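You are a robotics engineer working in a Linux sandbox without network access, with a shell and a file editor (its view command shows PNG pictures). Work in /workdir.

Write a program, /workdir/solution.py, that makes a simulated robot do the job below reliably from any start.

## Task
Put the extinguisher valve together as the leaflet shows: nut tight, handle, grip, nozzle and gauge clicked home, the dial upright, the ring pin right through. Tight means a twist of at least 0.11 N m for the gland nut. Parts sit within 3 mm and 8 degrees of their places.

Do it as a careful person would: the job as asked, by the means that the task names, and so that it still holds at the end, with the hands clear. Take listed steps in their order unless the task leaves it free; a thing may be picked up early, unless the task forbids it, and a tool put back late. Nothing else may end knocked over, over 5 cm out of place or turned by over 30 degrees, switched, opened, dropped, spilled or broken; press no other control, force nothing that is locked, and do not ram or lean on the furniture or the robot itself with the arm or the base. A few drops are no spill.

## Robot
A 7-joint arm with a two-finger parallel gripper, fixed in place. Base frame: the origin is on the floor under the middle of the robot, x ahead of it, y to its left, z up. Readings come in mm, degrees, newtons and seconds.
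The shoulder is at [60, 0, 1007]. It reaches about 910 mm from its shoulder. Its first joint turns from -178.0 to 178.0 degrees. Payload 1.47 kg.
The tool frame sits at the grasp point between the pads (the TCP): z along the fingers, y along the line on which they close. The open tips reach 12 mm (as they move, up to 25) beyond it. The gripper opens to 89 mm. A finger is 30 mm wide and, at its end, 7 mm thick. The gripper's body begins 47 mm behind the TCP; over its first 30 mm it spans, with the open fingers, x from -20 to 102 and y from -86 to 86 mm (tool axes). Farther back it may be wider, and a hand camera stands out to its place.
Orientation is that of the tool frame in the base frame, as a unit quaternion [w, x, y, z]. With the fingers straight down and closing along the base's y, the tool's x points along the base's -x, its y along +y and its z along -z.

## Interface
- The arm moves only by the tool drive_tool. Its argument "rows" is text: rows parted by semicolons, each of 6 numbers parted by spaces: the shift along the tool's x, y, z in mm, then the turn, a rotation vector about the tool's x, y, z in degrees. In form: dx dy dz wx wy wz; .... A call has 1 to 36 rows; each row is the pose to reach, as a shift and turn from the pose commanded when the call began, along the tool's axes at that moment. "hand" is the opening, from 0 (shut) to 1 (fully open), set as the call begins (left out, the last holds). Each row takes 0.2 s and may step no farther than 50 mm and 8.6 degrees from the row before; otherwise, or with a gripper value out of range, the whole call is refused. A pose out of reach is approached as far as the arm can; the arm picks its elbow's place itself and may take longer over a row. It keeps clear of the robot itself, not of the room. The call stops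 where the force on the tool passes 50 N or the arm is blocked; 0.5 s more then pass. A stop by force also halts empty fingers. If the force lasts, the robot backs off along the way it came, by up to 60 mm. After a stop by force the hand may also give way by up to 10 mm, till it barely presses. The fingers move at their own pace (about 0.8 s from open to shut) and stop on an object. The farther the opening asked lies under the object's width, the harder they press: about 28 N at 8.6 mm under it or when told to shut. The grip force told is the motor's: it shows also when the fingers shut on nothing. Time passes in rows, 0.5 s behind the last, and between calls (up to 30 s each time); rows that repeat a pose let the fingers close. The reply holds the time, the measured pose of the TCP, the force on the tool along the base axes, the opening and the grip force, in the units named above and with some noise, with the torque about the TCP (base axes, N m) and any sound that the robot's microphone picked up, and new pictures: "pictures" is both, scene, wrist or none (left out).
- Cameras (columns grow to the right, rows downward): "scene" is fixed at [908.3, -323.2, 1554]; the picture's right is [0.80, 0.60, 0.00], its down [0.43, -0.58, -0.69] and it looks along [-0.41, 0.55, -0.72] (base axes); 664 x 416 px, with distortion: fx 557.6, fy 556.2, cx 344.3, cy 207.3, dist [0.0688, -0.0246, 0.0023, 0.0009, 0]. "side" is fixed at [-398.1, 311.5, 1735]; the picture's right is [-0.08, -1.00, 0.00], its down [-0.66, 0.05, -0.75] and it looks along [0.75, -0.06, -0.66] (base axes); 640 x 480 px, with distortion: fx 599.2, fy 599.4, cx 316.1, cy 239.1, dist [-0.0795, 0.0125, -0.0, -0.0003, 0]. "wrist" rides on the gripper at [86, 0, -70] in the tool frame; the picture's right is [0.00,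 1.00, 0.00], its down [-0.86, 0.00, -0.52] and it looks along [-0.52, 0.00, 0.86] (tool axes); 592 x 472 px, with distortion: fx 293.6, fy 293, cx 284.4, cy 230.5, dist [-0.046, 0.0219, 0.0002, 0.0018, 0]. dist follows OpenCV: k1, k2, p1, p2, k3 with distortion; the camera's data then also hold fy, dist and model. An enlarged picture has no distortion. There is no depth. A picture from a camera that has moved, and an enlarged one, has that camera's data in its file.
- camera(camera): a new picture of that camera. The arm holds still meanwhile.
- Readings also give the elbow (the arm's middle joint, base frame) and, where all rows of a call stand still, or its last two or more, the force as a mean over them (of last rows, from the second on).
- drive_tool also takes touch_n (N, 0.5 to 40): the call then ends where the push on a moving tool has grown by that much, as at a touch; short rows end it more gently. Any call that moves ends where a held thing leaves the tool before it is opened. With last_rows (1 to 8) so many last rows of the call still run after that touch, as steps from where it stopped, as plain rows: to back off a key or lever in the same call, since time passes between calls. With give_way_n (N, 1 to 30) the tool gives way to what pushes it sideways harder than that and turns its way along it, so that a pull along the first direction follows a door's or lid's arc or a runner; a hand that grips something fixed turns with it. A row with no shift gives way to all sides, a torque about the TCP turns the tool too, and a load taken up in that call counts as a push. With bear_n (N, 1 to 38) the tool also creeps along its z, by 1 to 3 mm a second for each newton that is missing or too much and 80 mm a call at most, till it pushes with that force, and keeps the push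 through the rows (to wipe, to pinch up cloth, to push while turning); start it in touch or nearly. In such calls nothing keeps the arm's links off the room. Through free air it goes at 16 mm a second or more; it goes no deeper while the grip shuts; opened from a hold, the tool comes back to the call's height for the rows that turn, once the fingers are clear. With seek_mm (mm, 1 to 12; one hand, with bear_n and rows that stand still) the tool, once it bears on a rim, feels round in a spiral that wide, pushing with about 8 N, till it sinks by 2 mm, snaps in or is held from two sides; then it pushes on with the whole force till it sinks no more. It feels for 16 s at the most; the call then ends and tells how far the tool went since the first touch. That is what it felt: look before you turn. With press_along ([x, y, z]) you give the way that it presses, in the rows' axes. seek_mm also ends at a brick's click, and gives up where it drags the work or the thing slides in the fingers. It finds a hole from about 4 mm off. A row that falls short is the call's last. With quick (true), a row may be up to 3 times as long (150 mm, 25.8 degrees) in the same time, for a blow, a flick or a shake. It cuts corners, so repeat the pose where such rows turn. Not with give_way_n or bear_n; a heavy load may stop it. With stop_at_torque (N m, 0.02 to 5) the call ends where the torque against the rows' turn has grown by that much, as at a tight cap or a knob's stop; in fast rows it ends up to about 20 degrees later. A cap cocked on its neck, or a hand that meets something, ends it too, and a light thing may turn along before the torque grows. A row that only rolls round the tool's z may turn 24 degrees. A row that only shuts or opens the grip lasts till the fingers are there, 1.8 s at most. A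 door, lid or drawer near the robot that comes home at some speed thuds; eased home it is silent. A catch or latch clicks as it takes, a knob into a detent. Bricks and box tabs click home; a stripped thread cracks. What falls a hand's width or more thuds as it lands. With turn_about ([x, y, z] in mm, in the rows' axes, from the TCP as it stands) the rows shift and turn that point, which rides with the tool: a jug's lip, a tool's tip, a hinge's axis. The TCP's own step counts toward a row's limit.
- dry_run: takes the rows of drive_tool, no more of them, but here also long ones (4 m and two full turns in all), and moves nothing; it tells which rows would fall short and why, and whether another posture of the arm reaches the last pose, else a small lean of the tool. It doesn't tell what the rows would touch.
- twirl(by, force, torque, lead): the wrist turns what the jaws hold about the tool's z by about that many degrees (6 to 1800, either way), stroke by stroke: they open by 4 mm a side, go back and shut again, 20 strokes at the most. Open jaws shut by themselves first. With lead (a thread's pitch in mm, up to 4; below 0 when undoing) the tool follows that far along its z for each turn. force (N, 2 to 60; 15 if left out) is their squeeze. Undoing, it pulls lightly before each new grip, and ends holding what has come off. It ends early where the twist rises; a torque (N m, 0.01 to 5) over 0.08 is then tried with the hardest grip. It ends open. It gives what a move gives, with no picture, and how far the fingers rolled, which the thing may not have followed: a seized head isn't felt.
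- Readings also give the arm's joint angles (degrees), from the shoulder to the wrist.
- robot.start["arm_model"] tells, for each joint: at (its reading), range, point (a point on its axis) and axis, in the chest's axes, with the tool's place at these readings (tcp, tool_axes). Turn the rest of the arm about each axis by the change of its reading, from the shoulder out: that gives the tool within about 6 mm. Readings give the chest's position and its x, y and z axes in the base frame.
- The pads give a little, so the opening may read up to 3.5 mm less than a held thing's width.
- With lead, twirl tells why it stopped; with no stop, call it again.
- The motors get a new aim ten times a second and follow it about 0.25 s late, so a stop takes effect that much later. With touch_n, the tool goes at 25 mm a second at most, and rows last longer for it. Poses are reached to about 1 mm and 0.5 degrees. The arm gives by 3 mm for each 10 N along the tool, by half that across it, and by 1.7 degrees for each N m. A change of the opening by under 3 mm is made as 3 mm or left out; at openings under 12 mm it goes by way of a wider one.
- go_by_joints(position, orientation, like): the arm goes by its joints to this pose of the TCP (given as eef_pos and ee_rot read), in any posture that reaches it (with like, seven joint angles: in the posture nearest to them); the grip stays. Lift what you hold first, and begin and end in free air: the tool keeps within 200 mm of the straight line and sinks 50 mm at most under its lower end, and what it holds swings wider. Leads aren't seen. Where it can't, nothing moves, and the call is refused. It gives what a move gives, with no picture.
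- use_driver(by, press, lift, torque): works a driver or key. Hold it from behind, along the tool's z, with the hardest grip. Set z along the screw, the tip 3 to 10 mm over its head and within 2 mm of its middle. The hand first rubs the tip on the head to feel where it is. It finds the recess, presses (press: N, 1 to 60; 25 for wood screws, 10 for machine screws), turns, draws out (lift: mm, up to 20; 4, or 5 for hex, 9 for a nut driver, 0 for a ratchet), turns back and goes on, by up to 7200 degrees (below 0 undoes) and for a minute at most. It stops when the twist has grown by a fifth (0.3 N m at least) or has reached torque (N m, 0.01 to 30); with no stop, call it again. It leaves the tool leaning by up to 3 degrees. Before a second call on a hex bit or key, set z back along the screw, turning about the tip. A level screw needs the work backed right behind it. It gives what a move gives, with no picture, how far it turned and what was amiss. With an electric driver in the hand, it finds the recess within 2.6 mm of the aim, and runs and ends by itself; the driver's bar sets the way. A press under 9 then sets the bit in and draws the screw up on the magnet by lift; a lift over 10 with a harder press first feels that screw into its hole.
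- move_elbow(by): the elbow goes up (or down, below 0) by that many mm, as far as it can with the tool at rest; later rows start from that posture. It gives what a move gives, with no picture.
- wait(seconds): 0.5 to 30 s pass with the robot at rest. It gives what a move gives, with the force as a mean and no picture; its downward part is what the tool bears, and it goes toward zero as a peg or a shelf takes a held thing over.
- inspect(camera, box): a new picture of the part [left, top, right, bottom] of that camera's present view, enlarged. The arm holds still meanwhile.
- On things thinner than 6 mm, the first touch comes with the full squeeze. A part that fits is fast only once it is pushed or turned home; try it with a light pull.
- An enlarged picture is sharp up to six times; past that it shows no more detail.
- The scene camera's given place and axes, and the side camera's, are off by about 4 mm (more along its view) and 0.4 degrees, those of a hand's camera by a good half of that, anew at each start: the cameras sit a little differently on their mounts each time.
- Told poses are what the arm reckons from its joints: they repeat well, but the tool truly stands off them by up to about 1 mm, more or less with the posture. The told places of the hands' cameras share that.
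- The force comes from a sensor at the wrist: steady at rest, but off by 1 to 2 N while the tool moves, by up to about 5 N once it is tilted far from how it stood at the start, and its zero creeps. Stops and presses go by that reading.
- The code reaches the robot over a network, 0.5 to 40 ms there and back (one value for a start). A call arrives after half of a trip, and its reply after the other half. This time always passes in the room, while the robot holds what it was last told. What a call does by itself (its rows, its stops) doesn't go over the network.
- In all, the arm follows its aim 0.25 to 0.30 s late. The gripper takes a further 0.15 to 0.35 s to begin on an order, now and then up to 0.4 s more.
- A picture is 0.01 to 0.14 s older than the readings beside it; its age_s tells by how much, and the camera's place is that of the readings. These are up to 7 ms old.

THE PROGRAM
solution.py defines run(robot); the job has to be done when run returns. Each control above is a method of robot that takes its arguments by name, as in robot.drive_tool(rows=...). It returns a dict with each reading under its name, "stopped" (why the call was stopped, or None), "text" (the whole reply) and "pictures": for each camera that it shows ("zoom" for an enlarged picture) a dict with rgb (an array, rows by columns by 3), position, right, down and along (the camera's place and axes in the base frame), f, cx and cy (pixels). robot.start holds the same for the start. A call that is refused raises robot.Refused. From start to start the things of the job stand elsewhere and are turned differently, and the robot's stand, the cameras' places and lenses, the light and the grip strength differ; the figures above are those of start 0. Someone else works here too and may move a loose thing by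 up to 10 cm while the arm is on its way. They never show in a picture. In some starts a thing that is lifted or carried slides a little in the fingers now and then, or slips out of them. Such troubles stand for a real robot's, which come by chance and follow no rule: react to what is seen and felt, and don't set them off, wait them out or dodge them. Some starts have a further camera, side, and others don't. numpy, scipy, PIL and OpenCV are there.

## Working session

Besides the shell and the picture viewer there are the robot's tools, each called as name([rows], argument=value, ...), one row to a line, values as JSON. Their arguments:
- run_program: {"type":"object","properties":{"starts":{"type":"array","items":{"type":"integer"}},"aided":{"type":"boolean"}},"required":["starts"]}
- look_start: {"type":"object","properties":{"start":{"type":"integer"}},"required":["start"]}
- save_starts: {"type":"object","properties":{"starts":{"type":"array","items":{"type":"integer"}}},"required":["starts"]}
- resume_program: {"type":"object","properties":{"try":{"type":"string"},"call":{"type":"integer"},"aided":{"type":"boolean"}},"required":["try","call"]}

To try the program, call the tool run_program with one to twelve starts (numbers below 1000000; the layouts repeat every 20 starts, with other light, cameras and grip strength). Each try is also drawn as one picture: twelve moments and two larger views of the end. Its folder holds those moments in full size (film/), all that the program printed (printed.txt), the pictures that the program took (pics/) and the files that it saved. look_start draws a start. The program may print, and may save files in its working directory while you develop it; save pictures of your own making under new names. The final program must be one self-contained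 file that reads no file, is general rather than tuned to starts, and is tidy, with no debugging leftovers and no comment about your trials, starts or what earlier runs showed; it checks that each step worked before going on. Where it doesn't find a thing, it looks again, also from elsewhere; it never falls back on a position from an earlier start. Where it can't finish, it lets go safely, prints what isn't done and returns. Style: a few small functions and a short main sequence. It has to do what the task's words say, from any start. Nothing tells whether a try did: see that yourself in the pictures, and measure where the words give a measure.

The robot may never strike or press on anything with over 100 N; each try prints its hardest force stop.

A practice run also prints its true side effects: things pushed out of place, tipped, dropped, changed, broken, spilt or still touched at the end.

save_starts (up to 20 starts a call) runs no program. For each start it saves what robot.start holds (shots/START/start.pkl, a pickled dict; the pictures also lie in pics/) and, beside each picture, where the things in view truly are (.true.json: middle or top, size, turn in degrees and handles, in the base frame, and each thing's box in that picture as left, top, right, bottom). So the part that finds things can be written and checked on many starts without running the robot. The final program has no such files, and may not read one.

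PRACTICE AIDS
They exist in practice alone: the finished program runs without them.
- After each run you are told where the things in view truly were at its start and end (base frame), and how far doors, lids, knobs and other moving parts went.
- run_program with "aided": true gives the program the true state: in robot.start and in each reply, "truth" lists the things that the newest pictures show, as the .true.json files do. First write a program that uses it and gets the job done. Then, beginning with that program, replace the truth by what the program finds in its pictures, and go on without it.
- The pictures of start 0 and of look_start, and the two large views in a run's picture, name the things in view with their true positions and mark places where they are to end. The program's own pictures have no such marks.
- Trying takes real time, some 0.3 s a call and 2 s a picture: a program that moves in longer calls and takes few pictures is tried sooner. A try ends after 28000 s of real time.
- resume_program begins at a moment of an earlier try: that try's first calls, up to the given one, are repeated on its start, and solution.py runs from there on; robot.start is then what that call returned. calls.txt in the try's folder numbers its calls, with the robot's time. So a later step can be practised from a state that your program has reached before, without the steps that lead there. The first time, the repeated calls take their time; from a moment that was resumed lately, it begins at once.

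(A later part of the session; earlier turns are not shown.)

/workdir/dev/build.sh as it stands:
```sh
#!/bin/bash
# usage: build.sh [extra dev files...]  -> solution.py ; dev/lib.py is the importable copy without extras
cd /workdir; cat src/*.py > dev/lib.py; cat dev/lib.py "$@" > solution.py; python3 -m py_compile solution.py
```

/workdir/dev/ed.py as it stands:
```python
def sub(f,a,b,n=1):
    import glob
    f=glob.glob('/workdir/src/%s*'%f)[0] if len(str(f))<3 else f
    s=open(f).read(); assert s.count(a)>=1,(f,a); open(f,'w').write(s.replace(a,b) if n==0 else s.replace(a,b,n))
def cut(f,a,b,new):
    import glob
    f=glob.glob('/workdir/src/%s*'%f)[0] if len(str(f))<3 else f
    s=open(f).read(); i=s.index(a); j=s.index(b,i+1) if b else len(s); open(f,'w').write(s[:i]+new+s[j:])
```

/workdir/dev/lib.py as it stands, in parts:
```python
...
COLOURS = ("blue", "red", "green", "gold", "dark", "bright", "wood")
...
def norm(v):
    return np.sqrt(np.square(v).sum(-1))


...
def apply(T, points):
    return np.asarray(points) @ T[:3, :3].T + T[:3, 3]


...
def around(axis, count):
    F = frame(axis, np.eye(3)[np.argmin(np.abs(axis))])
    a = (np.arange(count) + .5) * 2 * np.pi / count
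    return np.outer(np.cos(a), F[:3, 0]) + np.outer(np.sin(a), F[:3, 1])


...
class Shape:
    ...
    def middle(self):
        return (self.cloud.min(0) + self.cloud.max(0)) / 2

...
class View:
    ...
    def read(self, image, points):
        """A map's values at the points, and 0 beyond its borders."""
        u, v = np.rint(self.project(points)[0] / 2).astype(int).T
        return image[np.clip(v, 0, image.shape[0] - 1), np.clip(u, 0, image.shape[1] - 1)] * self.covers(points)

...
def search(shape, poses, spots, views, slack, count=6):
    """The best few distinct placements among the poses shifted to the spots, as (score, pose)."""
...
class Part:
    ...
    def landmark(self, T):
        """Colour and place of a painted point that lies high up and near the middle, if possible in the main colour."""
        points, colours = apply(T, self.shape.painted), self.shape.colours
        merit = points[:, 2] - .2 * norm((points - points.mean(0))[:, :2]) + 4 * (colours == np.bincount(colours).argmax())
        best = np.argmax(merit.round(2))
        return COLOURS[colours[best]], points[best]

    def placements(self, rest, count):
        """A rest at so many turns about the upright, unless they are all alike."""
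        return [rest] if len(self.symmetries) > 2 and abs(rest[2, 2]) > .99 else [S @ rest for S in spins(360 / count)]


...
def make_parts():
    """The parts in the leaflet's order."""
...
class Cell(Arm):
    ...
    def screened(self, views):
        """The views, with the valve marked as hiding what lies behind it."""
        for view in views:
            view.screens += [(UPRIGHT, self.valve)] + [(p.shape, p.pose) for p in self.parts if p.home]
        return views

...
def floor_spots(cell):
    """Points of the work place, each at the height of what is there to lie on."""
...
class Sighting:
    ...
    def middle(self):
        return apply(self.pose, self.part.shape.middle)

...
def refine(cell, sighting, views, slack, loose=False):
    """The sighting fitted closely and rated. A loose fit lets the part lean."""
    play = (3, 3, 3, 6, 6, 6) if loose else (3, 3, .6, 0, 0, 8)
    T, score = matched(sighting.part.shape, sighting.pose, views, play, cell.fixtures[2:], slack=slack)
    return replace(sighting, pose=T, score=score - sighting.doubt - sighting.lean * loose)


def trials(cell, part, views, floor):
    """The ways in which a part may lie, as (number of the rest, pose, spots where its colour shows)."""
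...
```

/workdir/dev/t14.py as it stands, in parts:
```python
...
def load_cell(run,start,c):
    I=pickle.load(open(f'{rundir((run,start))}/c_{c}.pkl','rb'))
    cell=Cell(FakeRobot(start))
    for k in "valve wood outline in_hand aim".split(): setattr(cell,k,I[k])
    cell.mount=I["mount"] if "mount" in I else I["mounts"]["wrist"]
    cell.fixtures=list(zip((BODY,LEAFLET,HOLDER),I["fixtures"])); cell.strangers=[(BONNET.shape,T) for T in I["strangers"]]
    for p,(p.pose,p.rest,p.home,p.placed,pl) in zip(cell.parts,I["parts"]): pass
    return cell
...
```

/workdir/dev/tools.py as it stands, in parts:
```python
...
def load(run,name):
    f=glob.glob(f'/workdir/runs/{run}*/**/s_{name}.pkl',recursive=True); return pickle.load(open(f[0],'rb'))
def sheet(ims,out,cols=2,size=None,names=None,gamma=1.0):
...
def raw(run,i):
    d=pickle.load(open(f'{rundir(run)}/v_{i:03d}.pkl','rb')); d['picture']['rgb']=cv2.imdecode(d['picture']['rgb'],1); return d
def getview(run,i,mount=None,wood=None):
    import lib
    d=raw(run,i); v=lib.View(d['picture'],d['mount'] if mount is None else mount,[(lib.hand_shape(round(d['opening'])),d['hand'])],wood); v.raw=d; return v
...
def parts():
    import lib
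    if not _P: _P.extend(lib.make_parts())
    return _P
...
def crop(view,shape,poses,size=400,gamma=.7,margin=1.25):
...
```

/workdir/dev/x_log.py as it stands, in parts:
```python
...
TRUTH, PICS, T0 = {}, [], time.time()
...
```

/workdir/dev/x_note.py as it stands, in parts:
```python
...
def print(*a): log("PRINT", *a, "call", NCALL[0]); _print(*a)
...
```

View /workdir/runs/033_start17/film.png

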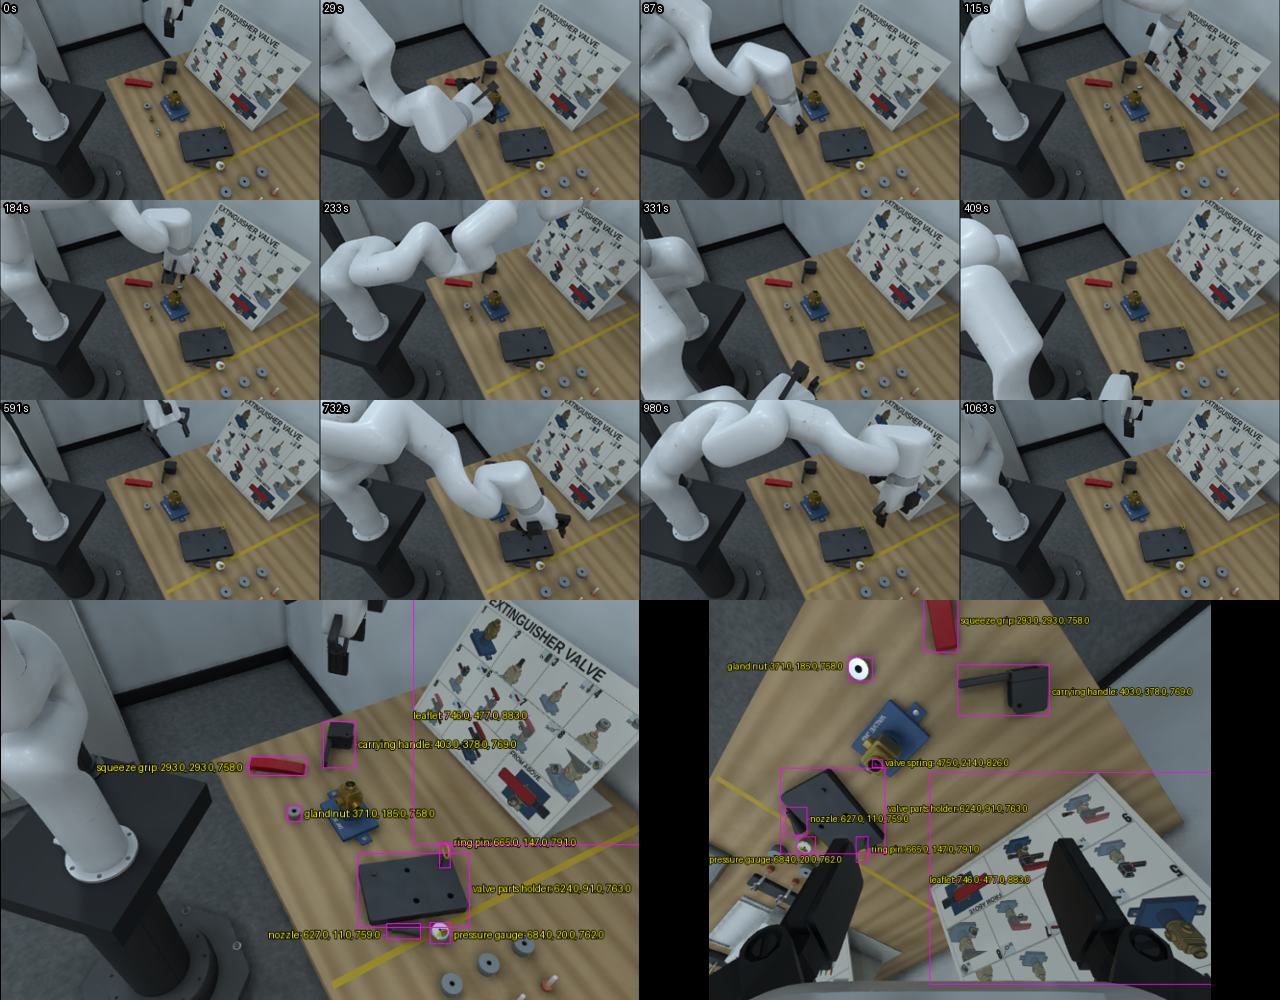

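```bash
cd /workdir && for d in runs/03[013]_start*; do echo "$d $(grep -c REFUSED $d/log.txt) meet:$(grep -c "meet the robot" $d/log.txt)"; done; grep -h REFUSED runs/03[01]_start*/log.txt | sed 's/go_by_joints was refused://; s/nothing moved//; s/  */ /g; s/.orientation.: array([^)]*), //; s/array//g' | cut -c1-230 | head -20
```

```text
runs/030_start1 0 meet:0
runs/030_start12 1 meet:0
runs/030_start13 2 meet:0
runs/030_start14 1 meet:0
runs/030_start18 0 meet:0
runs/030_start7 2 meet:1
runs/031_start10 0 meet:0
runs/031_start11 1 meet:0
runs/031_start4 0 meet:0
runs/031_start6 0 meet:0
runs/031_start8 0 meet:0
runs/031_start9 0 meet:0
runs/033_start1 0 meet:0
runs/033_start15 7 meet:0
runs/033_start16 28 meet:9
runs/033_start17 6 meet:1
runs/033_start19 1 meet:0
runs/033_start7 3 meet:0
 REFUSED 251 it found no way there; from q [ 10.6 -23.4 18.5 132.1 -26.6 68.9 110.4] {'position': ([ 291.96, 191.98, 1022.14]), 'like': ([-18.69, -51.3 , 39.91, 137.6 , 31.26, 86.51, 98.43])}
 REFUSED 333 it found no way there; from q [ 24.1 46.9 -12.7 41.2 -5.8 85.6 54.8] {'position': ([ 580.32, 225.91, 1000.67]), 'like': ([10.41, 20.39, -6.4 , 95.88, 53.52, 80.39, 88.45])}
 REFUSED 373 it found no way there; from q [-5.3 47.9 -0.2 62.6 49.2 59.1 91.2] {'position': ([533.55, 118.2 , 943.54]), 'like': ([ 19.41, 47.57, -1.21, 54.45, -8.73, 122.02, -13.41])}
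 REFUSED 543 it found no way there; from q [ 13. 2.3 2.5 117.5 62. 75.5 -44.4] {'position': ([359.08, 192.91, 948.93]), 'like': ([ 7.06, -39.35, 4.31, 179.19, 121.47, 55.99, -98.34])}
 REFUSED 153 it found no way there; from q [ 57.7 -23. 6.2 142.3 -3.7 67.9 117. ] {'position': ([ 109.72, 282.88, 1020.22]), 'like': ([ 98.23, -29.72, 12.73, 142.94, -35.61, 86.78, 138.17])}
 REFUSED 214 it found no way there; from q [ 68.6 5.2 0.6 124.8 -20.4 54.9 95.9] {'position': ([ 46.55, 326.48, 985.53]), 'like': ([122.98, -15.91, 4.34, 142.77, -50.06, 86.97, 106.27])}
 REFUSED 130 it found no way there; from q [ 54.6 -20.2 10.1 142.6 -7. 76.3 134.5] {'position': ([ 76.88, 307.12, 1021.56]), 'like': ([104.02, -26.53, 11.84, 140.44, -37.07, 85. , 137.49])}
```

```bash
cd /workdir && grep -h REFUSED runs/033_start{16,15,19,1,7}/log.txt | sed 's/go_by_joints was refused://; s/nothing moved//; s/  */ /g; s/.orientation.: array([^)]*), //; s/array//g; s/it found no way there;//; s/\.[0-9]*//g' | cut -c1-200 | head -40; grep -h "meet the robot" runs/03*/log.txt | cut -c1-70 | sed 's/  */ /g' | head -30; cat dev/x_log.py | head -40
```

```text
 REFUSED 28  from q [ 69 3 16 131 -17 31 -136] {'position': ([-105, 313, 1020]), 'like': ([ 118, -24, -0, 132 , -0 , 71, -132])}
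 REFUSED 82  from q [ 62 -0 8 129 43 38 -87] {'position': ([-105, 313, 1020]), 'like': ([ 118, -24, -0, 132 , -0 , 71, -132])}
 REFUSED 119  from q [ 99 -1 7 139 -51 35 126] {'position': ([-79, 424 , 881]), 'like': ([ 119 , -7, -6, 150, -111, 27, 134])}
 REFUSED 123  from q [ 107 -6 5 149 -106 27 135] {'position': ([-114, 416, 881]), 'like': ([138, 3, -5 , 140, -76, 55, 135])}
 REFUSED 124  from q [158 -6 -39 148 -98 38 133] {'position': ([-52, 447, 885 ]), 'like': ([138, -0 , -23, 137, -52, 41, 6])}
 REFUSED 210  from q [ 64 0 2 118 0 60 6] {'position': ([-49, 480, 926]), 'like': ([125, 36, -2, 86, -42, 102, 117])}
 REFUSED 226  from q [ 97 -7 8 128 -6 64 115] {'position': ([-126, 330, 1022]), 'like': ([136, -15, 7, 131, -42, 80, 135])}
 REFUSED 228  from q [170 -15 -41 128 -34 78 133] {'position': ([-105, 313, 1020]), 'like': ([ 118, -24, -0, 132 , -0 , 71, -132])}
 REFUSED 275  from q [ 91 1 6 123 7 52 119] {'position': ([-117 , 468, 924]), 'like': ([148, 28, -18, 101, -44, 84, 131])}
 REFUSED 330  from q [100 -7 5 128 -6 64 115] {'position': ([-126, 330, 1022]), 'like': ([136, -15, 7, 131, -42, 80, 135])}
 REFUSED 332  from q [168 -14 -39 128 -33 77 133] {'position': ([-105, 313, 1020]), 'like': ([ 118, -24, -0, 132 , -0 , 71, -132])}
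 REFUSED 435  from q [ 81 37 4 66 -2 76 -16] {'position': ([-57, 420, 998]), 'like': ([ 139 , 5, -4, 122, -59, 89, -133 ])}
 REFUSED 445  from q [ 66 31 78 121 -77 113 -121] {'position': ([-27, 330, 941]), 'like': ([ 92 , 3 , 39, 126, -38 , 92, -126])}
 REFUSED 447  from q [ 52 31 88 123 -53 112 -111] {'position': ([-105, 313, 1020]), 'like': ([ 118, -24, -0, 132 , -0 , 71, -132])}
 REFUSED 480  from q [ 76 9 4 116 18 71 -138] {'position': ([-111 , 310, 904]), 'like': ([ 133, -4, -2, 132, -20, 70, -133])}
 REFUSED 584  from q [ 70 -17 8 147 46 19 50 ] {'position': ([-105, 313, 1020]), 'like': ([ 118, -24, -0, 132 , -0 , 71, -132])}
 REFUSED 632  from q [101 1 3 119 -0 59 21] {'position': ([-70, 406, 932]), 'like': ([ 134, 0, -4, 130, -51, 69, -142])}
 REFUSED 650  from q [ 52 26 89 126 -65 92 -129] {'position': ([-94, 377, 893]), 'like': ([ 91 , 12, 40, 121, -41 , 80, -135])}
 REFUSED 653  from q [ 63 33 77 118 -56 96 -124] {'position': ([-125, 395, 930]), 'like': ([ 129, 7, -4, 114, -20, 75, -139])}
 REFUSED 726  from q [ 79 -3 -10 125 27 50 99] {'position': ([-126, 330, 1022]), 'like': ([136, -15, 7, 131, -42, 80, 135])}
 REFUSED 730  from q [161 -15 -32 129 -33 77 133] {'position': ([-105, 313, 1020]), 'like': ([ 118, -24, -0, 132 , -0 , 71, -132])}
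 REFUSED 816  from q [ 53 39 8 69 3 42 -18] {'position': ([-31, 466, 985]), 'like': ([115, 20, 1 , 91, -31, 97, 85])}
 REFUSED 833  from q [ 97 -9 7 132 -5 62 113] {'position': ([-126, 330, 1022]), 'like': ([136, -15, 7, 131, -42, 80, 135])}
 REFUSED 835  from q [160 -14 -33 131 -32 75 131] {'position': ([-105, 313, 1020]), 'like': ([ 118, -24, -0, 132 , -0 , 71, -132])}
 REFUSED 897  from q [ 74 10 3 103 30 68 -85] {'position': ([-171, 367, 1020]), 'like': ([126, -8, -3, 117, -1, 71, -87])}
 REFUSED 900  from q [158 -9 -35 116 -5 71 -83] {'position': ([-193, 385, 1014]), 'like': ([ 128, 16, -2, 87, -5, 98, -123])}
 REFUSED 901  from q [158 -9 -35 116 -5 71 -83] {'position': ([-165, 340, 1014]), 'like': ([119, -28, 8 , 143, -9, 44, -39])}
 REFUSED 905  from q [ 106 -5 0 111 13 78 -107] {'position': ([-176, 561, 1020]), 'like': ([118, 27, -8, 70, 2, 81, -95])}
 REFUSED 175  from q [ 10 -23 18 132 -26 69 110] {'position': ([ 290, 191, 1020]), 'like': ([-19, -51, 40, 137, 31, 86, 98])}
 REFUSED 260  from q [ 10 -23 18 132 -26 68 110] {'position': ([ 290, 191, 1020]), 'like': ([-19, -51, 40, 137, 31, 86, 98])}
 REFUSED 352  from q [ 10 -23 18 132 -26 68 110] {'position': ([ 290, 191, 1020]), 'like': ([-19, -51, 40, 137, 31, 86, 98])}
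 REFUSED 493  from q [ 10 -24 18 132 -26 68 110] {'position': ([ 290, 191, 1020]), 'like': ([-19, -51, 40, 137, 31, 86, 98])}
 REFUSED 602  from q [ 10 -23 18 132 -26 68 110 ] {'position': ([ 290, 191, 1020]), 'like': ([-19, -51, 40, 137, 31, 86, 98])}
 REFUSED 743  from q [ 10 -23 18 132 -26 68 110] {'position': ([ 290, 191, 1020]), 'like': ([-19, -51, 40, 137, 31, 86, 98])}
 REFUSED 868  from q [ 10 -23 18 131 -26 69 110] {'position': ([ 290, 191, 1020]), 'like': ([-19, -51, 40, 137, 31, 86, 98])}
 REFUSED 345  from q [41 52 0 41 17 95 62 ] {'position': ([474, 427, 930]), 'like': ([ 59, 39, -2 , 70, -28, 87, -48])}
 REFUSED 76  from q [ 54 3 -2 120 -32 68 124] {'position': ([ 109, 282, 1020]), 'like': ([ 98, -29, 12, 142, -35, 86, 138])}
 REFUSED 191  from q [ 57 -23 5 142 -3 67 116] {'position': ([ 109, 282, 1020]), 'like': ([ 98, -29, 12, 142, -35, 86, 138])}
 REFUSED 276  from q [ 58 -22 5 142 -3 67 116] {'position': ([ 109, 282, 1020]), 'like': ([ 98, -29, 12, 142, -35, 86, 138])}
 217 [drive] t=357.8 r=322 [-328.5 -204.6 220.5] w 88.8 F [ 0.5 -1
 123 [drive] t=211.0 r=228 [-207.1 -104.9 134.7] w 22.8 F [-0. -0
 124 [drive] t=213.3 r=229 [-219.4 -102.1 135.8] w 22.8 F [-0.3 -1
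 228 [drive] t=398.0 r=372 [-215.7 -182.1 223.8] w 88.8 F [ 0.2 -0
 332 [drive] t=576.6 r=507 [-214.8 -182.4 222. ] w 88.8 F [ 0.1 -0
 730 [drive] t=1352.3 r=1099 [-215.3 -185.5 228.6] w 88.8 F [0.2 0
 835 [drive] t=1540.3 r=1227 [-211.4 -188.8 213.3] w 88.8 F [-0.3 
 900 [drive] t=1637.0 r=1299 [-301.8 -162.7 270.5] w 88.8 F [-0.1 
 901 [drive] t=1637.8 r=1299 [-301.7 -162.5 270.4] w 88.8 F [-0.1 
 903 [drive] t=1640.0 r=1300 [-306.8 -181.6 271. ] w 88.8 F [0.1 0
 558 [drive] t=1019.1 r=988 [-342. -196.4 233.1] w 88.8 F [-2. -

import pickle, time
np.set_printoptions(precision=2, suppress=True, linewidth=200)
LOG = open('log.txt', 'w')
def log(*a): LOG.write(' '.join(map(str, a)) + '\n'); LOG.flush()
TRUTH, PICS, T0 = {}, [], time.time()
KNOWN = ('stopped', 'text', 'time_s', 'eef_pos', 'ee_rot', 'force', 'torque', 'gripper_width', 'grip_force', 'joint angles', 'elbow', 'chest position', 'chest axes', 'truth', 'pictures', "heard", "joints allow a turn about the tool's z of", "mean force")
_call = Arm.call
NCALL, HELD = [0], []
def _logged(self, control, **k):
    try: r = _call(self, control, **k); NCALL[0] += 1
    except Trouble as e:
        log("  REFUSED %d" % NCALL[0], e, "from q", self.q, {a: np.round(b, 2) for a, b in k.items() if a != "rows"}); raise
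    for t in r.get("truth", []): TRUTH[t["name"] + (str([round(c / 20) for c in t["centre"][:2]]) if t["name"].startswith("tap") else "")] = t
    if "gripper_width" in r:
        V = getattr(self, "valve", SAME)
        extra = ""
        with suppress(IndexError, AttributeError):
            part = self.held or [p for p in self.parts if not p.home][0]; t = truth_of(part); c = np.array(t["centre"])
            extra = "| %s %s/%s" % (apply(inv(V), c).round(0), t.get("tilt", 0), t.get("yaw"))
            if self.held: extra += " tool %s" % apply(inv(self.T), c).round(1); HELD.append((NCALL[0], part.name, self.T, c, t.get("tilt", 0), t.get("yaw"), self.opening)); pickle.dump(HELD, open("held.pkl", "wb"))
        log("    %d [%s] t=%.1f r=%d" % (NCALL[0], control[:5], r["time_s"], time.time() - T0), apply(inv(V), r["eef_pos"]).round(1), "w", r["gripper_width"], "F", (V[:3, :3].T @ self.force).round(1), extra, r.get("heard", ""), (r["stopped"] or "")[:60], [(k, r[k]) for k in r if k not in KNOWN and not k.startswith("stopped")] or "")
    elif control == "inspect":
        p = dict(r["pictures"]["zoom"]); ok, p["rgb"] = cv2.imencode(".png", p["rgb"])
        pickle.dump(dict(picture=p, hand=self.T, opening=self.opening, camera=k["camera"], mount=self.mount, q=self.q, truth=r.get("truth"), valve=getattr(self, "valve", None)), open("v_%03d.pkl" % len(PICS), "wb"))
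        log("    %d [picture %d]" % (NCALL[0], len(PICS))); PICS.append(1)
    return r
Arm.call = _logged
```

```bash
cd /workdir && dev/py dev/t14.py 33 16 831 190 2>&1 | tail -12; sed -n '/CHECKPOINT gauge 831/,$p' runs/033_start16/log.txt | grep -B1 picture | grep -v "^--" | cut -c1-60 | sed 's/  */ /g; s/t=.*r=[0-9]*//' | paste - - | awk '{print $3,$4,$5,$NF}' | tr '\n' ';'; cat src/2_models.py | sed -n 60,131p
```

```text
outline 9 [array([-0.,  0.,  0.]), array([-45., 177.,   0.]), array([175.,  32.,  -0.])]
[-285. -203.   -0.] [438.  208.   17.8]
bonnet 0 0.89 [359.  50.   9.]
bonnet 0 0.89 [359. -20.   9.]
bonnet 0 0.84 [359. 119.   9.]
nozzle 0 0.81 [280. -19.   9.]
bonnet 0 0.70 [-145. -132.    9.]
{'valve spring': [0.0, -0.0, 77.0], 'valve stem': [0.0, -0.0, 102.0], 'ring pin': [-13.0, -11.0, 121.0], 'gland nut': [-1.0, -0.0, 99.0], 'carrying handle': [-33.0, -0.0, 106.0], 'squeeze grip': [-31.0, -0.0, 133.0], 'pressure gauge': [-143.0, -131.0, 13.0], 'nozzle': [279.0, -20.0, 10.0]}
[-240.9 -224. 272. 190];[-250.4 -34.3 271.1] 191];[ -64.1 -188.2 192];[-45.6 -33.7 265.5] 193];[ 140.5 -170. 194];[150.8 -2.8 265.6] 195];[ -92.2 -158.1 196];[-62.6 -49.9 231.5] 197];[ 97.3 -203.8 198];[110.5 -90.8 230.9] 199];[ 280.9 -222.4 200];[306.3 -94.5 237.8] 201];[-131.7 -176.5 282. 202];[-138.3 3.2 281.7] 203];[ 54. -201.7 204];[ 59.7 -13.4 205];[ 241.4 -202.1 206];[258.6 -19.2 282.6] 207];[ -11. -101.9 208];[-11.5 68.8 231.6] 209];[ 195.5 -196. 210];[200.5 1.5 231.5] 211];[ 373.6 -253.9 212];[372.1 -62.6 237.3] 213];[-248. -133.5 293.7] 214];[-312.7 25.1 270.4] 215];[-105.7 -80.5 265. 216];[-95.3 68.8 270.4] 217];[143.9 -56.3 270.8] 218];[123.7 86.3 265.3] 219];[-146. -187.3 282.4] 220];[-145.3 -71.3 251.4] 221];[ 36.6 -204.1 222];[ 27. -80.8 223];[ 225.1 -196.7 224];[205.1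 -71.7 252.1] 225];    return shape.paint("bright", [6 * d + z * Z for z in (.5, 23.5) for d in around(Z, 8)])


def stem_shape():
    shape = Shape(1).cone(0, 4, 9, 4, [0]).cone(9, 7.8, 12.4, 7.8).cone(12.4, 7.9, 16, 7.9, [1])
    shape.cone(16, 4, 42.7, 4, []).cone(42.7, 4, 44, 2.8, [1])
    shape.paint("dark", 7.8 * around(Z, 8) + 10.5 * Z)
    return shape.paint("gold", [4 * d + z * Z for z in (22, 30, 38) for d in around(Z, 8)])


def nut_shape():
    shape = Shape(1.2).cone(0, 13.3, 16, 13.3).circle(16 * Z, Z, 4.9).circle(0 * Z, Z, 10.8)
    return shape.paint("bright", [r * d + z * Z for r, z in ((9, 16), (13.3, 5), (13.3, 11), (12, 0)) for d in around(Z, 10)])


def bonnet_shape():
    """A part of the job next door that looks much like the nut."""
    shape = Shape(1.5).cone(0, 15.5, 18, 15.5).circle(18 * Z, Z, 4.2)
    return shape.paint("bright", 10 * around(Z, 8) + 18 * Z)


def handle_shape():
    shape = Shape(2).prism(rect(-20.9, 25, -18.6, 18.6), 0, 11.8).prism(rect(-89, -20.9, .5, 9.8), -9.4, 9.4, 1)
    cheek = [(-20.9, 11.8), (25, 11.8), (25, 48.3), (19.2, 54), (-15.1, 54), (-20.9, 48.3)]
    for k in (1, -1):
        shape.prism(cheek, 15.8 * k, 18.8 * k, 1).circle(np.array([-12, 18.8 * k, 42]), Y, 3)
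        shape.paint("dark", [(x, 18.8 * k, z) for x in (-14, 2, 18) for z in (8, 28, 48)])
        shape.paint("dark", [(x, 9.4 * k, 5) for x in range(-84, -25, 11)])
    shape.paint("dark", grid(range(-84, -25, 11), (0,), 10))
    return shape.cone(-16, 3, 16, 3, [], (20, 0, 46.5), Y)


def grip_shape():
    core = [(-106.8, 0), (8.6, 0), (8.6, 12), (4.7, 15.9), (-35, 15.9), (-104.2, 8.8), (-106.8, 6.2)]
    flank = [(-105.5, 0), (7.3, 0), (7.3, 11.4), (4.1, 14.6), (-35, 14.6), (-103.6, 7.5), (-105.5, 5.6)]
    shape = Shape(2).prism(core, -12.6, 12.6, 1).prism(flank, -13.9, 13.9, 1)
    for y in (-13.9, 13.9):
        shape.path((-3.6, y, 0), (-3.6, y, 3), (3.6, y, 3), (3.6, y, 0))
        shape.paint("red", [(x, y, 5) for x in range(-100, 0, 19)])
    for x in range(-100, 5, 20):
        shape.paint("red", grid((x,), (-9, 9), min(15.8, 19.7 + .1 * x))).paint("red", grid((x,), (-9, 9), 0))
    return shape


def pin_shape():
    shape = Shape(1.2).cone(0, 1.9, 45.3, 1.9, []).circle(59.5 * Z, Y, 12.8, 1.5)
    return shape.paint("gold", 12.8 * around(Y, 12) + 59.5 * Z)


def gauge_shape():
    """The dial faces +z, with the green field towards +y."""
    shape = Shape(1.2).cone(0, 3.3, 1.2, 4.5).cone(1.2, 4.5, 9, 4.5, [1])
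    shape.cone(9, 13.5, 10.5, 15, [0]).cone(10.5, 15, 23.5, 15).cone(23.5, 15, 25, 13.6, [1])
    dial = 25 * Z
    shape.path(*(dial + 11.4 * heading(a) for a in np.linspace(20, 160, 19)))
    for a in (20, 66.7, 113.3):
        shape.line(dial + 2.5 * heading(a), dial + 11 * heading(a))
    for colour, a in (("gold", 43), ("green", 90), ("red", 137)):
        shape.paint(colour, [dial + 8 * heading(a - 7), dial + 8 * heading(a + 7)])
    shape.paint("bright", [dial + 7 * heading(a) for a in (230, 270, 310)]).paint("bright", 15 * around(Z, 12) + 17 * Z)
    return shape.paint("gold", [*4.5 * around(Z, 6) + 4 * Z, 0 * Z]).paint("bright", 10 * around(Z, 4) + 9 * Z)


def nozzle_shape():
    shape = Shape(1.2).cone(0, 3.2, 1.2, 4.4, [0]).cone(1.2, 4.4, 9, 4.4, []).cone(9, 8, 19, 8, [0])
    shape.cone(19, 8, 20.8, 6.8, []).cone(20.8, 6.8, 55.2, 11.5, [1]).circle(55.2 * Z, Z, 9.7)
    return shape.paint("dark", [r * d + z * Z for z, r in ((14, 8), (30, 8.1), (40, 9.4), (50, 10.8)) for d in around(Z, 7)])


BODY, HOLDER, LEAFLET = body_shape(), holder_shape(), leaflet_shape()
UPRIGHT = Shape(4).cone(10, 19, 45, 19).prism(rect(-20, 30, -28, 18, 5), 45, 77).cone(77, 16, 99, 11)
SOCKETS = grid((-30, 30), (-60, 0, 60))
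```

```bash
cd /workdir && cat src/3_vision.py | sed -n 1,250p
```

```text
# ---------------------------------------------------------------- pictures

BINS = 8
WOOD = np.array([120, 100, 73])


def ramp(x, zero, one):
    return np.clip((x - zero) / (one - zero), 0, 1)


def told_pose(picture):
    return frame(picture["along"], picture["right"], picture["position"])


class View:
    """An undistorted picture with its camera's pose and whatever of the hand may hide things in it."""

    def __init__(self, picture, mount=SAME, screens=(), wood=WOOD):
        self.rgb, self.f, self.centre = picture["rgb"], picture["f"], np.array([picture["cx"], picture["cy"]])
        if "dist" in picture:
            K = np.array([[self.f, 0, self.centre[0]], [0, self.f, self.centre[1]], [0, 0, 1]])
            self.rgb = cv2.undistort(self.rgb, K, np.array(picture["dist"], float))
        self.told = told_pose(picture)
        self.T = self.told @ mount
        self.screens, self.wood = list(screens), wood
        self.size = np.array(self.rgb.shape[1::-1])
        self.cache = {}

    @property
    def eye(self):
        return self.T[:3, 3]

    @property
    def lens(self):
        return np.array([[self.f, 0, self.centre[0]], [0, self.f, self.centre[1]], [0, 0, 1]]) @ self.T[:3, :3].T

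    def project(self, points):
        local = (points - self.eye) @ self.T[:3, :3]
        return self.centre + self.f * local[..., :2] / np.maximum(local[..., 2:], 1), local[..., 2]

    def covers(self, points, margin=3):
        uv = self.project(points)[0]
        return ((uv > margin) & (uv < self.size - 1 - margin)).all(-1)

    def sees(self, points, others=()):
        seen = self.covers(points)
        for shape, T in [*self.screens, *others]:
            seen[seen] = ~shape.hides(apply(inv(T), points[seen]), apply(inv(T), self.eye), -.7)
        return seen

    @cached_property
    def clear(self):
        """Map of the pixels that no screen takes up."""
        columns, rows = self.size // 8
        pixels = grid((np.arange(columns) + .5) * self.size[0] / columns, (np.arange(rows) + .5) * self.size[1] / rows, 1)
        seen = self.sees(self.eye + 900 * pixels @ np.linalg.inv(self.lens).T).reshape(columns, rows).T
        return cv2.resize(np.uint8(seen), (self.size + 1) // 2, interpolation=cv2.INTER_NEAREST)

    def read(self, image, points):
        """A map's values at the points, and 0 beyond its borders."""
        u, v = np.rint(self.project(points)[0] / 2).astype(int).T
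        return image[np.clip(v, 0, image.shape[0] - 1), np.clip(u, 0, image.shape[1] - 1)] * self.covers(points)

    def on_plane(self, uv, z):
        ray = self.T[:3, :3] @ np.r_[(uv - self.centre) / self.f, 1]
        return self.eye + ray * (z - self.eye[2]) / ray[2]

    def smooth(self, sigma, low=(0, 0), high=(None, None)):
        return cv2.GaussianBlur(np.sqrt(self.rgb[low[1]:high[1], low[0]:high[0]] + np.float32(8)), (0, 0), max(1, sigma))

    def sample(self, uv, sigma):
        low = np.maximum(uv.min((0, 1)) - 3 * sigma - 3, 0).astype(int)
        image = self.smooth(sigma, low, (uv.max((0, 1)) + 3 * sigma + 4).astype(int))
        return cv2.remap(image, np.float32(uv - low), None, cv2.INTER_LINEAR, borderMode=cv2.BORDER_REPLICATE)

    def colours(self):
        """How much each pixel looks like each of COLOURS, judged against the bench's wood."""
        r, g, b = np.log((self.smooth(1) ** 2 - 6) / np.float32(self.wood + 2)).transpose(2, 0, 1)
        blue, red, gold = ramp(b - r, .72, .92), ramp(r - g, .25, .55), ramp(g - b, .15, .4)
        grey = ramp(b - r, .25, .42) * (1 - blue)
        wood = ramp(b - r, .32, .2) * (1 - red) * (1 - gold)
        dark = np.maximum(grey * ramp(g, -.1, -.35), ramp(g, -.7, -1) * (1 - red) * (1 - blue))
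        return [blue, red, ramp(g - r, .35, .6) * ramp(g - b, -.3, -.1), gold * (1 - red), dark, grey * ramp(g, -.35, -.1), wood]

    def evidence(self, slack):
        """Maps in per cent at half size: how near an edge of each direction lies, then how near each colour."""
        slack = int(np.clip(round(1.5 ** round(np.log(slack) / np.log(1.5))), 2, 17))
        if slack not in self.cache:
            image = self.smooth(slack / 3)
            gx, gy = (cv2.Sobel(image, -1, *d) * max(1, slack / 3) / 8 for d in ((1, 0), (0, 1)))
            strength = ramp(np.sqrt((gx * gx + gy * gy).sum(2)), .05, .25)
            direction = np.arctan2(2 * (gx * gy).sum(2), (gx * gx - gy * gy).sum(2))
            disc = cv2.getStructuringElement(cv2.MORPH_ELLIPSE, (2 * (slack // 2) + 1,) * 2)
            edges = (strength * ramp(np.cos(direction - 2 * np.pi * k / BINS), .5, .9) for k in range(BINS))
            edges = np.array([cv2.GaussianBlur(cv2.dilate(m, disc), (0, 0), slack / 3)[::2, ::2] for m in edges])
            colours = [cv2.dilate(m, disc)[::2, ::2] for m in self.colours()]
            self.cache[slack] = np.int8(100 * np.concatenate([edges - .5 * np.roll(edges, BINS // 2, 0), colours]))
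        return self.cache[slack]


def visible_edges(shape, T, view, most=2000):
    """Points of the edges that the shape turns to the camera, and the edges' normals in the picture."""
    eye = apply(inv(T), view.eye)
    points, tangents = shape.outline(eye, most)
    front = ~shape.hides(points, eye, .3)
    points, tangents = apply(T, points[front]), tangents[front] @ T[:3, :3].T
    uv, depth = view.project(points)
    along = view.project(points + tangents)[0] - uv
    keep = norm(along) * depth / view.f > .25
    return points[keep], unit(along[keep])[:, ::-1] * [1, -1]


def match_edges(shape, T, view, reach, others):
    """For each visible edge point: its place, its plane's normal, the way to the picture's edge, that edge's strength."""
    points, normals = visible_edges(shape, T, view)
    seen = view.sees(points, others)
    points, normals = points[seen], normals[seen]
    if not len(points):
        return points, points, np.zeros(0), np.zeros(0)
    uv, depth = view.project(points)
    scale = view.f / np.median(depth)
    step = max(reach * scale, 2.5) / 8
    line = uv[:, None] + step * np.arange(-10, 11)[:, None] * normals[:, None]
    aside = max(1.5, .35 * scale) * normals[:, None, ::-1] * [1, -1]
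    profile = view.sample(np.vstack([line - aside, line, line + aside]), .7 * step).reshape(3, -1, 21, 3).mean(0)
    slope = norm(profile[:, 2:] - profile[:, :-2]) * max(1, .7 * step) / (2 * step)
    before, here, after = slope[:, :-2], slope[:, 1:-1], slope[:, 2:]
    peaks = (here > before) & (here >= after)
    best = (peaks * np.sqrt(here) * np.exp(-.7 * (np.arange(-8, 9) / 8) ** 2)).argmax(1)
    a, b, c, found = (v[np.arange(len(best)), best] for v in (before, here, after, peaks))
    offset = step * (best - 8 + np.clip(.5 * (a - c) / np.minimum(a - 2 * b + c, -1e-6), -.5, .5))
    planes = np.column_stack([normals, -(normals * (uv - view.centre)).sum(1) / view.f]) @ view.T[:3, :3].T
    return points, planes, offset * depth / view.f, found * ramp(b, .04, .24)


def motion_rows(points, planes, F):
    """How the points move along the plane normals under small shifts and turns of frame F."""
    n = planes @ F[:3, :3]
    return np.hstack([n, np.radians(np.cross(apply(inv(F), points), n))])


def fit(shape, T, views, play, others=(), axes=None, reaches=(2.5, 1.7, 1.2, .8, .5, .5), mount_play=None, tolerance=.4):
    """Refine a pose by its edges; `play` is its uncertainty along and about `axes` (else the base's, at its middle).

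    Each of several views may be a little off by itself. With `mount_play` their common camera mount is refined too.
    Returns the pose and the share of edges found.
    """
    F = shift(apply(T, shape.middle)) if axes is None else axes
    plays = np.r_[play, mount_play or [0] * 6, [.7 * (len(views) > 1)] * 2 * len(views)]
    prior = np.diag(.5 / np.maximum(plays, 1e-3)) ** 2
    start, moved, x = T, [copy(v) for v in views], np.zeros(len(plays))
    for reach in reaches:
        matches = [match_edges(shape, T, v, reach, others) for v in moved]
        cameras = [-motion_rows(*m[:2], v.T) for m, v in zip(matches, moved)]
        J = np.hstack([np.vstack([motion_rows(*m[:2], F) for m in matches]), np.vstack(cameras),
                       block_diag(*(rows[:, :2] for rows in cameras))])
        offset, strength = (np.concatenate([m[i] for m in matches]) for i in (2, 3))
        share = np.concatenate([np.full(len(m[2]), 16 / max(len(m[2]), 40)) for m in matches])
        step = np.zeros(len(x))
        for _ in range(6):
            weight = share * strength / (1 + ((offset - J @ step) / (reach / 3)) ** 2)
            step = np.linalg.solve(J.T * weight @ J + prior, J.T @ (weight * offset) - prior @ x)
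        x += step
        T = F @ nudge(x[:6]) @ inv(F) @ start
        for view, given, own in zip(moved, views, x[12:].reshape(-1, 2)):
            view.T = given.T @ nudge(x[6:12]) @ shift([*own, 0])
    for view in views if mount_play else ():
        view.T = view.T @ nudge(x[6:12])
    return T, (strength * (np.abs(offset - J @ step) < tolerance)).sum() / max(len(offset), 20)


def edge_marks(shape, T, view):
    """Edge points of a placed shape, and the evidence map in which each should score."""
    points, normals = visible_edges(shape, T, view, 150)
    return points, np.round(np.arctan2(normals[:, 1], normals[:, 0]) * BINS / np.pi).astype(int) % BINS


def colour_marks(shape, T, view):
    """Painted points of a placed shape and their maps. Bright metal mirrors the bench except near its top."""
    points = apply(T, shape.painted)
    mirroring = (shape.colours == COLOURS.index("bright")) & (points[:, 2] < points[:, 2].max() - 4)
    front = ~shape.hides(shape.painted, apply(inv(T), view.eye), .6) & ~mirroring
    return points[front], BINS + shape.colours[front]


def support(marks, shape, T, spots, views, slack):
    """How well the views bear out the marks of the shape at pose T, shifted to each of some close-lying spots."""
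    middle, total, weight = spots.mean(0), np.zeros(len(spots)), np.zeros(len(spots))
    for view in views:
        points, kinds = marks(shape, shift(middle) @ T, view)
        if len(points):
            maps = view.evidence(slack * view.f / norm(middle + T[:3, 3] - view.eye))
            rays, moves = (np.float32(view.lens @ p.T) for p in (points - view.eye, spots - middle))
            u, v, w = rays[:, None] + moves[..., None]
            u, v = u / (2 * w), v / (2 * w)
            inside = cv2.remap(view.clear, u, v, cv2.INTER_NEAREST)
            values = cv2.remap(maps.reshape(-1, maps.shape[2]), u, v + np.float32(kinds * maps.shape[1]), cv2.INTER_NEAREST)
            total += (values * inside).mean(1) / 100
            weight += inside.mean(1)
    return total / np.maximum(weight + .03, .8)


def matched(shape, T, views, play, others=(), axes=None, slack=2.4):
    """A pose fitted to the views, and how well its edges and colours then agree with them."""
    T, edges = fit(shape, T, views, play, others, axes, tolerance=slack / 4)
    colours = support(colour_marks, shape, pose(T[:3, :3]), T[None, :3, 3], views, slack / 2)[0]
    return T, .65 * edges + .35 * colours * ramp(edges, .1, .4)


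def best_match(shape, starts, views, play, others=(), axes=None):
    """The best match from several starting poses. That from the first stands unless another is clearly better."""
    matches = [matched(shape, T, views, play, others, axes) for T in starts]
    return max(matches, key=lambda match: match[1] + .06 * (match is matches[0]))


def scores(shape, T, spots, views, slack):
    """Edges and colours together; the edges are tried only where the colours fit."""
    marks = support(colour_marks, shape, T, spots, views, slack) / 3
    likely = marks > .15
    if likely.any():
        marks[likely] += support(edge_marks, shape, T, spots[likely], views, slack) * 2 / 3
    return marks


def search(shape, poses, spots, views, slack, count=6):
    """The best few distinct placements among the poses shifted to the spots, as (score, pose)."""
    if not len(spots):
        return []
    found = []
    tiles = np.unique(np.floor((spots[:, :2] - spots[:, :2].min(0)) / 80), axis=0, return_inverse=True)[1].ravel()
    for near in (spots[tiles == tile] for tile in range(tiles.max() + 1)):
        middle = near.mean(0) + 15 * Z
        facing = sorted(views, key=lambda v: angle(middle - v.eye, v.T[:3, 2]) + 40 * (1 - v.read(v.clear, near + 15 * Z).mean()))
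        for T in poses:
            marks = scores(shape, T, near, facing[:3 + int(shape.radius > 200)], slack)
            found += [(marks[i], shift(near[i]) @ T) for i in np.argsort(-marks)[:6] if marks[i] > .3]
    best = []
    for mark, T in sorted(found, key=lambda f: -f[0]):
        if all(norm(apply(T, shape.middle) - apply(U, shape.middle)) > 15 for _, U in best):
            best.append((mark, T))
            if len(best) == count:
                break
    return best
```

```bash
cd /workdir && cat > dev/t30.py <<'E'
"""t30.py RUN START CHECKPOINT PART PICS..: fits of every rest near the true place"""
from tools import *
import lib
from lib import *
from t14 import load_cell
run,start,c,pi=map(int,sys.argv[1:5]); ks=list(map(int,sys.argv[5:]))
cell=load_cell(run,start,c); part=cell.parts[pi]
views=cell.screened([getview((run,start),j,None,cell.wood) for j in ks])
t=[t for v in views for t in v.raw['truth'] if part.name.split()[-1] in t['name'] and not t['name'].startswith('tap')][0]; middle=np.array(t['centre']); print(t)
floor=floor_spots(cell); floor=floor[norm((floor-middle)[:,:2])<part.shape.radius+20]
slack=float(os.environ.get('SLACK',3)); best=[]
for n,rest,spots in trials(cell,part,views,floor):
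    F=search(part.shape,part.placements(rest,max(16,int(part.shape.radius))),spots,views,slack)
    R=[refine(cell,Sighting(part,T,n,s,0,0),views,slack) for s,T in F]; best+=R
    print('rest',n,len(spots),[('%.2f>%.2f'%(s,r.score),(r.middle-middle).round(0).tolist()) for (s,T),r in zip(F,R)])
b=max(best,key=lambda f:f.score)
vs=[v for v in views if v.read(v.clear,middle[None])[0]>0]
sheet([crop(v,part.shape,P,350,margin=1.6) if P else crop(v,part.shape,[b.pose],350,margin=1.6,plain=True) for P in ([b.pose],) for v in vs[:4]],'v/a.png',4)
E
grep -n "def crop" -A12 dev/tools.py; dev/py dev/t30.py 33 16 831 6 190 191 192 193 194 195 196 197 198 199 200 201
```

```text
67:def crop(view,shape,poses,size=400,gamma=.7,margin=1.25):
68-    import lib
69-    cols=[(0,255,0),(255,0,255),(0,255,255)]
70-    uv=view.project(lib.apply(poses[0],shape.cloud))[0];c=(uv.min(0)+uv.max(0))/2;h=max((uv.max(0)-uv.min(0)).max()/2*margin,40);k=size/2/h
71-    im=cv2.warpAffine(view.rgb,np.array([[k,0,size/2-k*c[0]],[0,k,size/2-k*c[1]]]),(size,size),flags=cv2.INTER_CUBIC);im=(255*(im/255.)**gamma).astype(np.uint8)
72-    for T,col in zip(poses,cols):
73-        p,_=lib.visible_edges(shape,T,view);p=p[view.sees(p)]
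74-        for u,v in (view.project(p)[0]-c)*k+size/2: cv2.circle(im,(int(round(u)),int(round(v))),1,col,-1)
75-    return im
{'name': 'pressure gauge', 'centre': [-7.0, 406.0, 762.0], 'size': [30.0, 30.0, 25.0], 'yaw': -134.0, 'tilt': 180, 'foot_top_z': [750.0, 775.0]}
rest 0 94 [('0.66>0.43', [-1.0, -5.0, -0.0])]
rest 1 97 []
rest 2 97 []
rest 3 97 []
rest 4 97 []
rest 5 89 [('0.53>0.44', [-2.0, -4.0, -1.0])]
rest 6 93 []
rest 7 89 [('0.64>0.47', [-1.0, 0.0, -1.0])]
rest 8 97 [('0.57>0.47', [-1.0, -0.0, -1.0])]
rest 9 0 []
```

View /workdir/v/a.png

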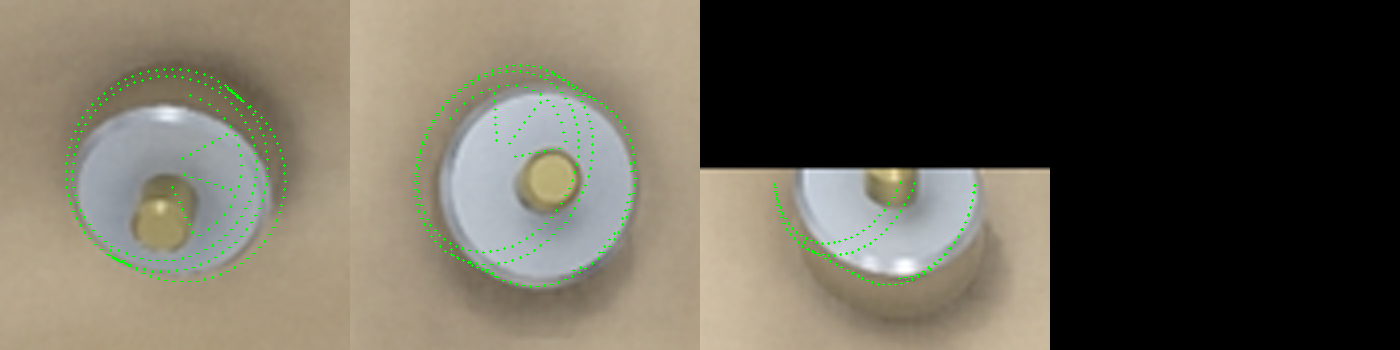

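```bash
cd /workdir && dev/py - <<'E'
from ed import *
sub(5,'''"""Colour and place of a painted point that lies high up and near the middle, if possible in the main colour."""
        points, colours = apply(T, self.shape.painted), self.shape.colours
        merit = points[:, 2] - .2 * norm((points - points.mean(0))[:, :2]) + 4 * (colours == np.bincount(colours).argmax())
        best = np.argmax(merit.round(2))
        return COLOURS[colours[best]], points[best]''','''"""The main colour, and a point of it that lies high up and near the middle."""
        main = np.bincount(self.shape.colours).argmax()
        points = apply(T, self.shape.painted[self.shape.colours == main])
        merit = points[:, 2] - .2 * norm((points - apply(T, self.shape.middle))[:, :2])
        return COLOURS[main], points[np.argmax(merit.round(2))]''')
sub(3,'''    points = apply(T, shape.painted)
    mirroring = (shape.colours == COLOURS.index("bright")) & (points[:, 2] < points[:, 2].max() - 4)
''','''    points, bright = apply(T, shape.painted), shape.colours == COLOURS.index("bright")
    mirroring = bright & (points[:, 2] < points[bright, 2].max(initial=-np.inf) - 4)
''')
sub(2,'''10 * around(Z, 4) + 9 * Z)''','''10 * around(Z, 8) + 9 * Z)''')
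E
dev/py - <<'E'
import lib
from lib import *
old={p.name:[(p.landmark(R)[0],p.landmark(R)[1].round(1).tolist(),apply(R,p.shape.middle).round(1).tolist()) for R in p.rests] for p in make_parts()}
import pickle; pickle.dump(old,open('/tmp/old.pkl','wb'))
E
bash dev/build.sh dev/x_log.py dev/x_note.py && dev/py - <<'E'
import lib,pickle
from lib import *
old=pickle.load(open('/tmp/old.pkl','rb'))
for p in make_parts():
  for n,R in enumerate(p.rests):
    new=(p.landmark(R)[0],p.landmark(R)[1].round(1).tolist(),apply(R,p.shape.middle).round(1).tolist())
    if new!=old[p.name][n]: print(p.name,n,old[p.name][n],'->',new)
E
dev/py dev/t30.py 33 16 831 6 190 191 192 193 194 195 196 197 198 199 200 201; dev/py dev/t14.py 33 16 831 190 2>&1 | tail -7
```

```text
handle 1 ('dark', [0.0, 0.0, 37.6], [-18.0, -19.0, 18.8]) -> ('dark', [0.0, 0.0, 37.6], [-18.0, 1.0, 18.8])
handle 2 ('dark', [0.0, 0.0, 37.6], [-18.0, 19.0, 18.8]) -> ('dark', [0.0, 0.0, 37.6], [-18.0, -1.0, 18.8])
handle 6 ('dark', [0.0, 0.0, 38.1], [-16.0, -19.0, 17.6]) -> ('dark', [0.0, 0.0, 38.1], [-16.0, 1.0, 17.6])
handle 7 ('dark', [0.0, 0.0, 38.1], [-16.0, 19.0, 17.6]) -> ('dark', [0.0, 0.0, 38.1], [-16.0, -1.0, 17.6])
ring pin 0 ('gold', [0.0, 0.0, 1.9], [-12.4, 19.3, 1.9]) -> ('gold', [0.0, 0.0, 1.9], [-3.3, 10.2, 1.9])
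gauge 5 ('bright', [0.0, 0.0, 23.9], [-4.8, 5.4, 11.5]) -> ('bright', [0.0, 0.0, 24.4], [8.0, -3.9, 11.5])
gauge 7 ('bright', [0.0, 0.0, 23.9], [-4.8, -5.4, 11.5]) -> ('bright', [0.0, 0.0, 24.4], [8.0, 3.9, 11.5])
gauge 9 ('gold', [0.0, 0.0, 25.0], [0.0, 0.0, 12.5]) -> ('bright', [0.0, 0.0, 16.0], [9.2, -3.8, 12.5])
{'name': 'pressure gauge', 'centre': [-7.0, 406.0, 762.0], 'size': [30.0, 30.0, 25.0], 'yaw': -134.0, 'tilt': 180, 'foot_top_z': [750.0, 775.0]}
rest 0 94 [('0.66>0.43', [-1.0, -5.0, -0.0])]
rest 1 97 []
rest 2 97 []
rest 3 97 []
rest 4 97 []
rest 5 92 [('0.58>0.51', [0.0, -1.0, -1.0])]
rest 6 93 []
rest 7 92 [('0.67>0.57', [1.0, -1.0, -1.0])]
rest 8 97 [('0.57>0.47', [-1.0, -0.0, -1.0])]
rest 9 86 [('0.81>0.66', [0.0, -1.0, -0.0])]
bonnet 0 0.89 [359.  50.   9.]
bonnet 0 0.89 [359. -20.   9.]
bonnet 0 0.84 [359. 119.   9.]
nozzle 0 0.81 [280. -19.   9.]
bonnet 0 0.70 [-145. -132.    9.]
gauge 9 0.48 [-143. -132.   13.]
{'valve spring': [0.0, -0.0, 77.0], 'valve stem': [0.0, -0.0, 102.0], 'ring pin': [-13.0, -11.0, 121.0], 'gland nut': [-1.0, -0.0, 99.0], 'carrying handle': [-33.0, -0.0, 106.0], 'squeeze grip': [-31.0, -0.0, 133.0], 'pressure gauge': [-143.0, -131.0, 13.0], 'nozzle': [279.0, -20.0, 10.0]}
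```

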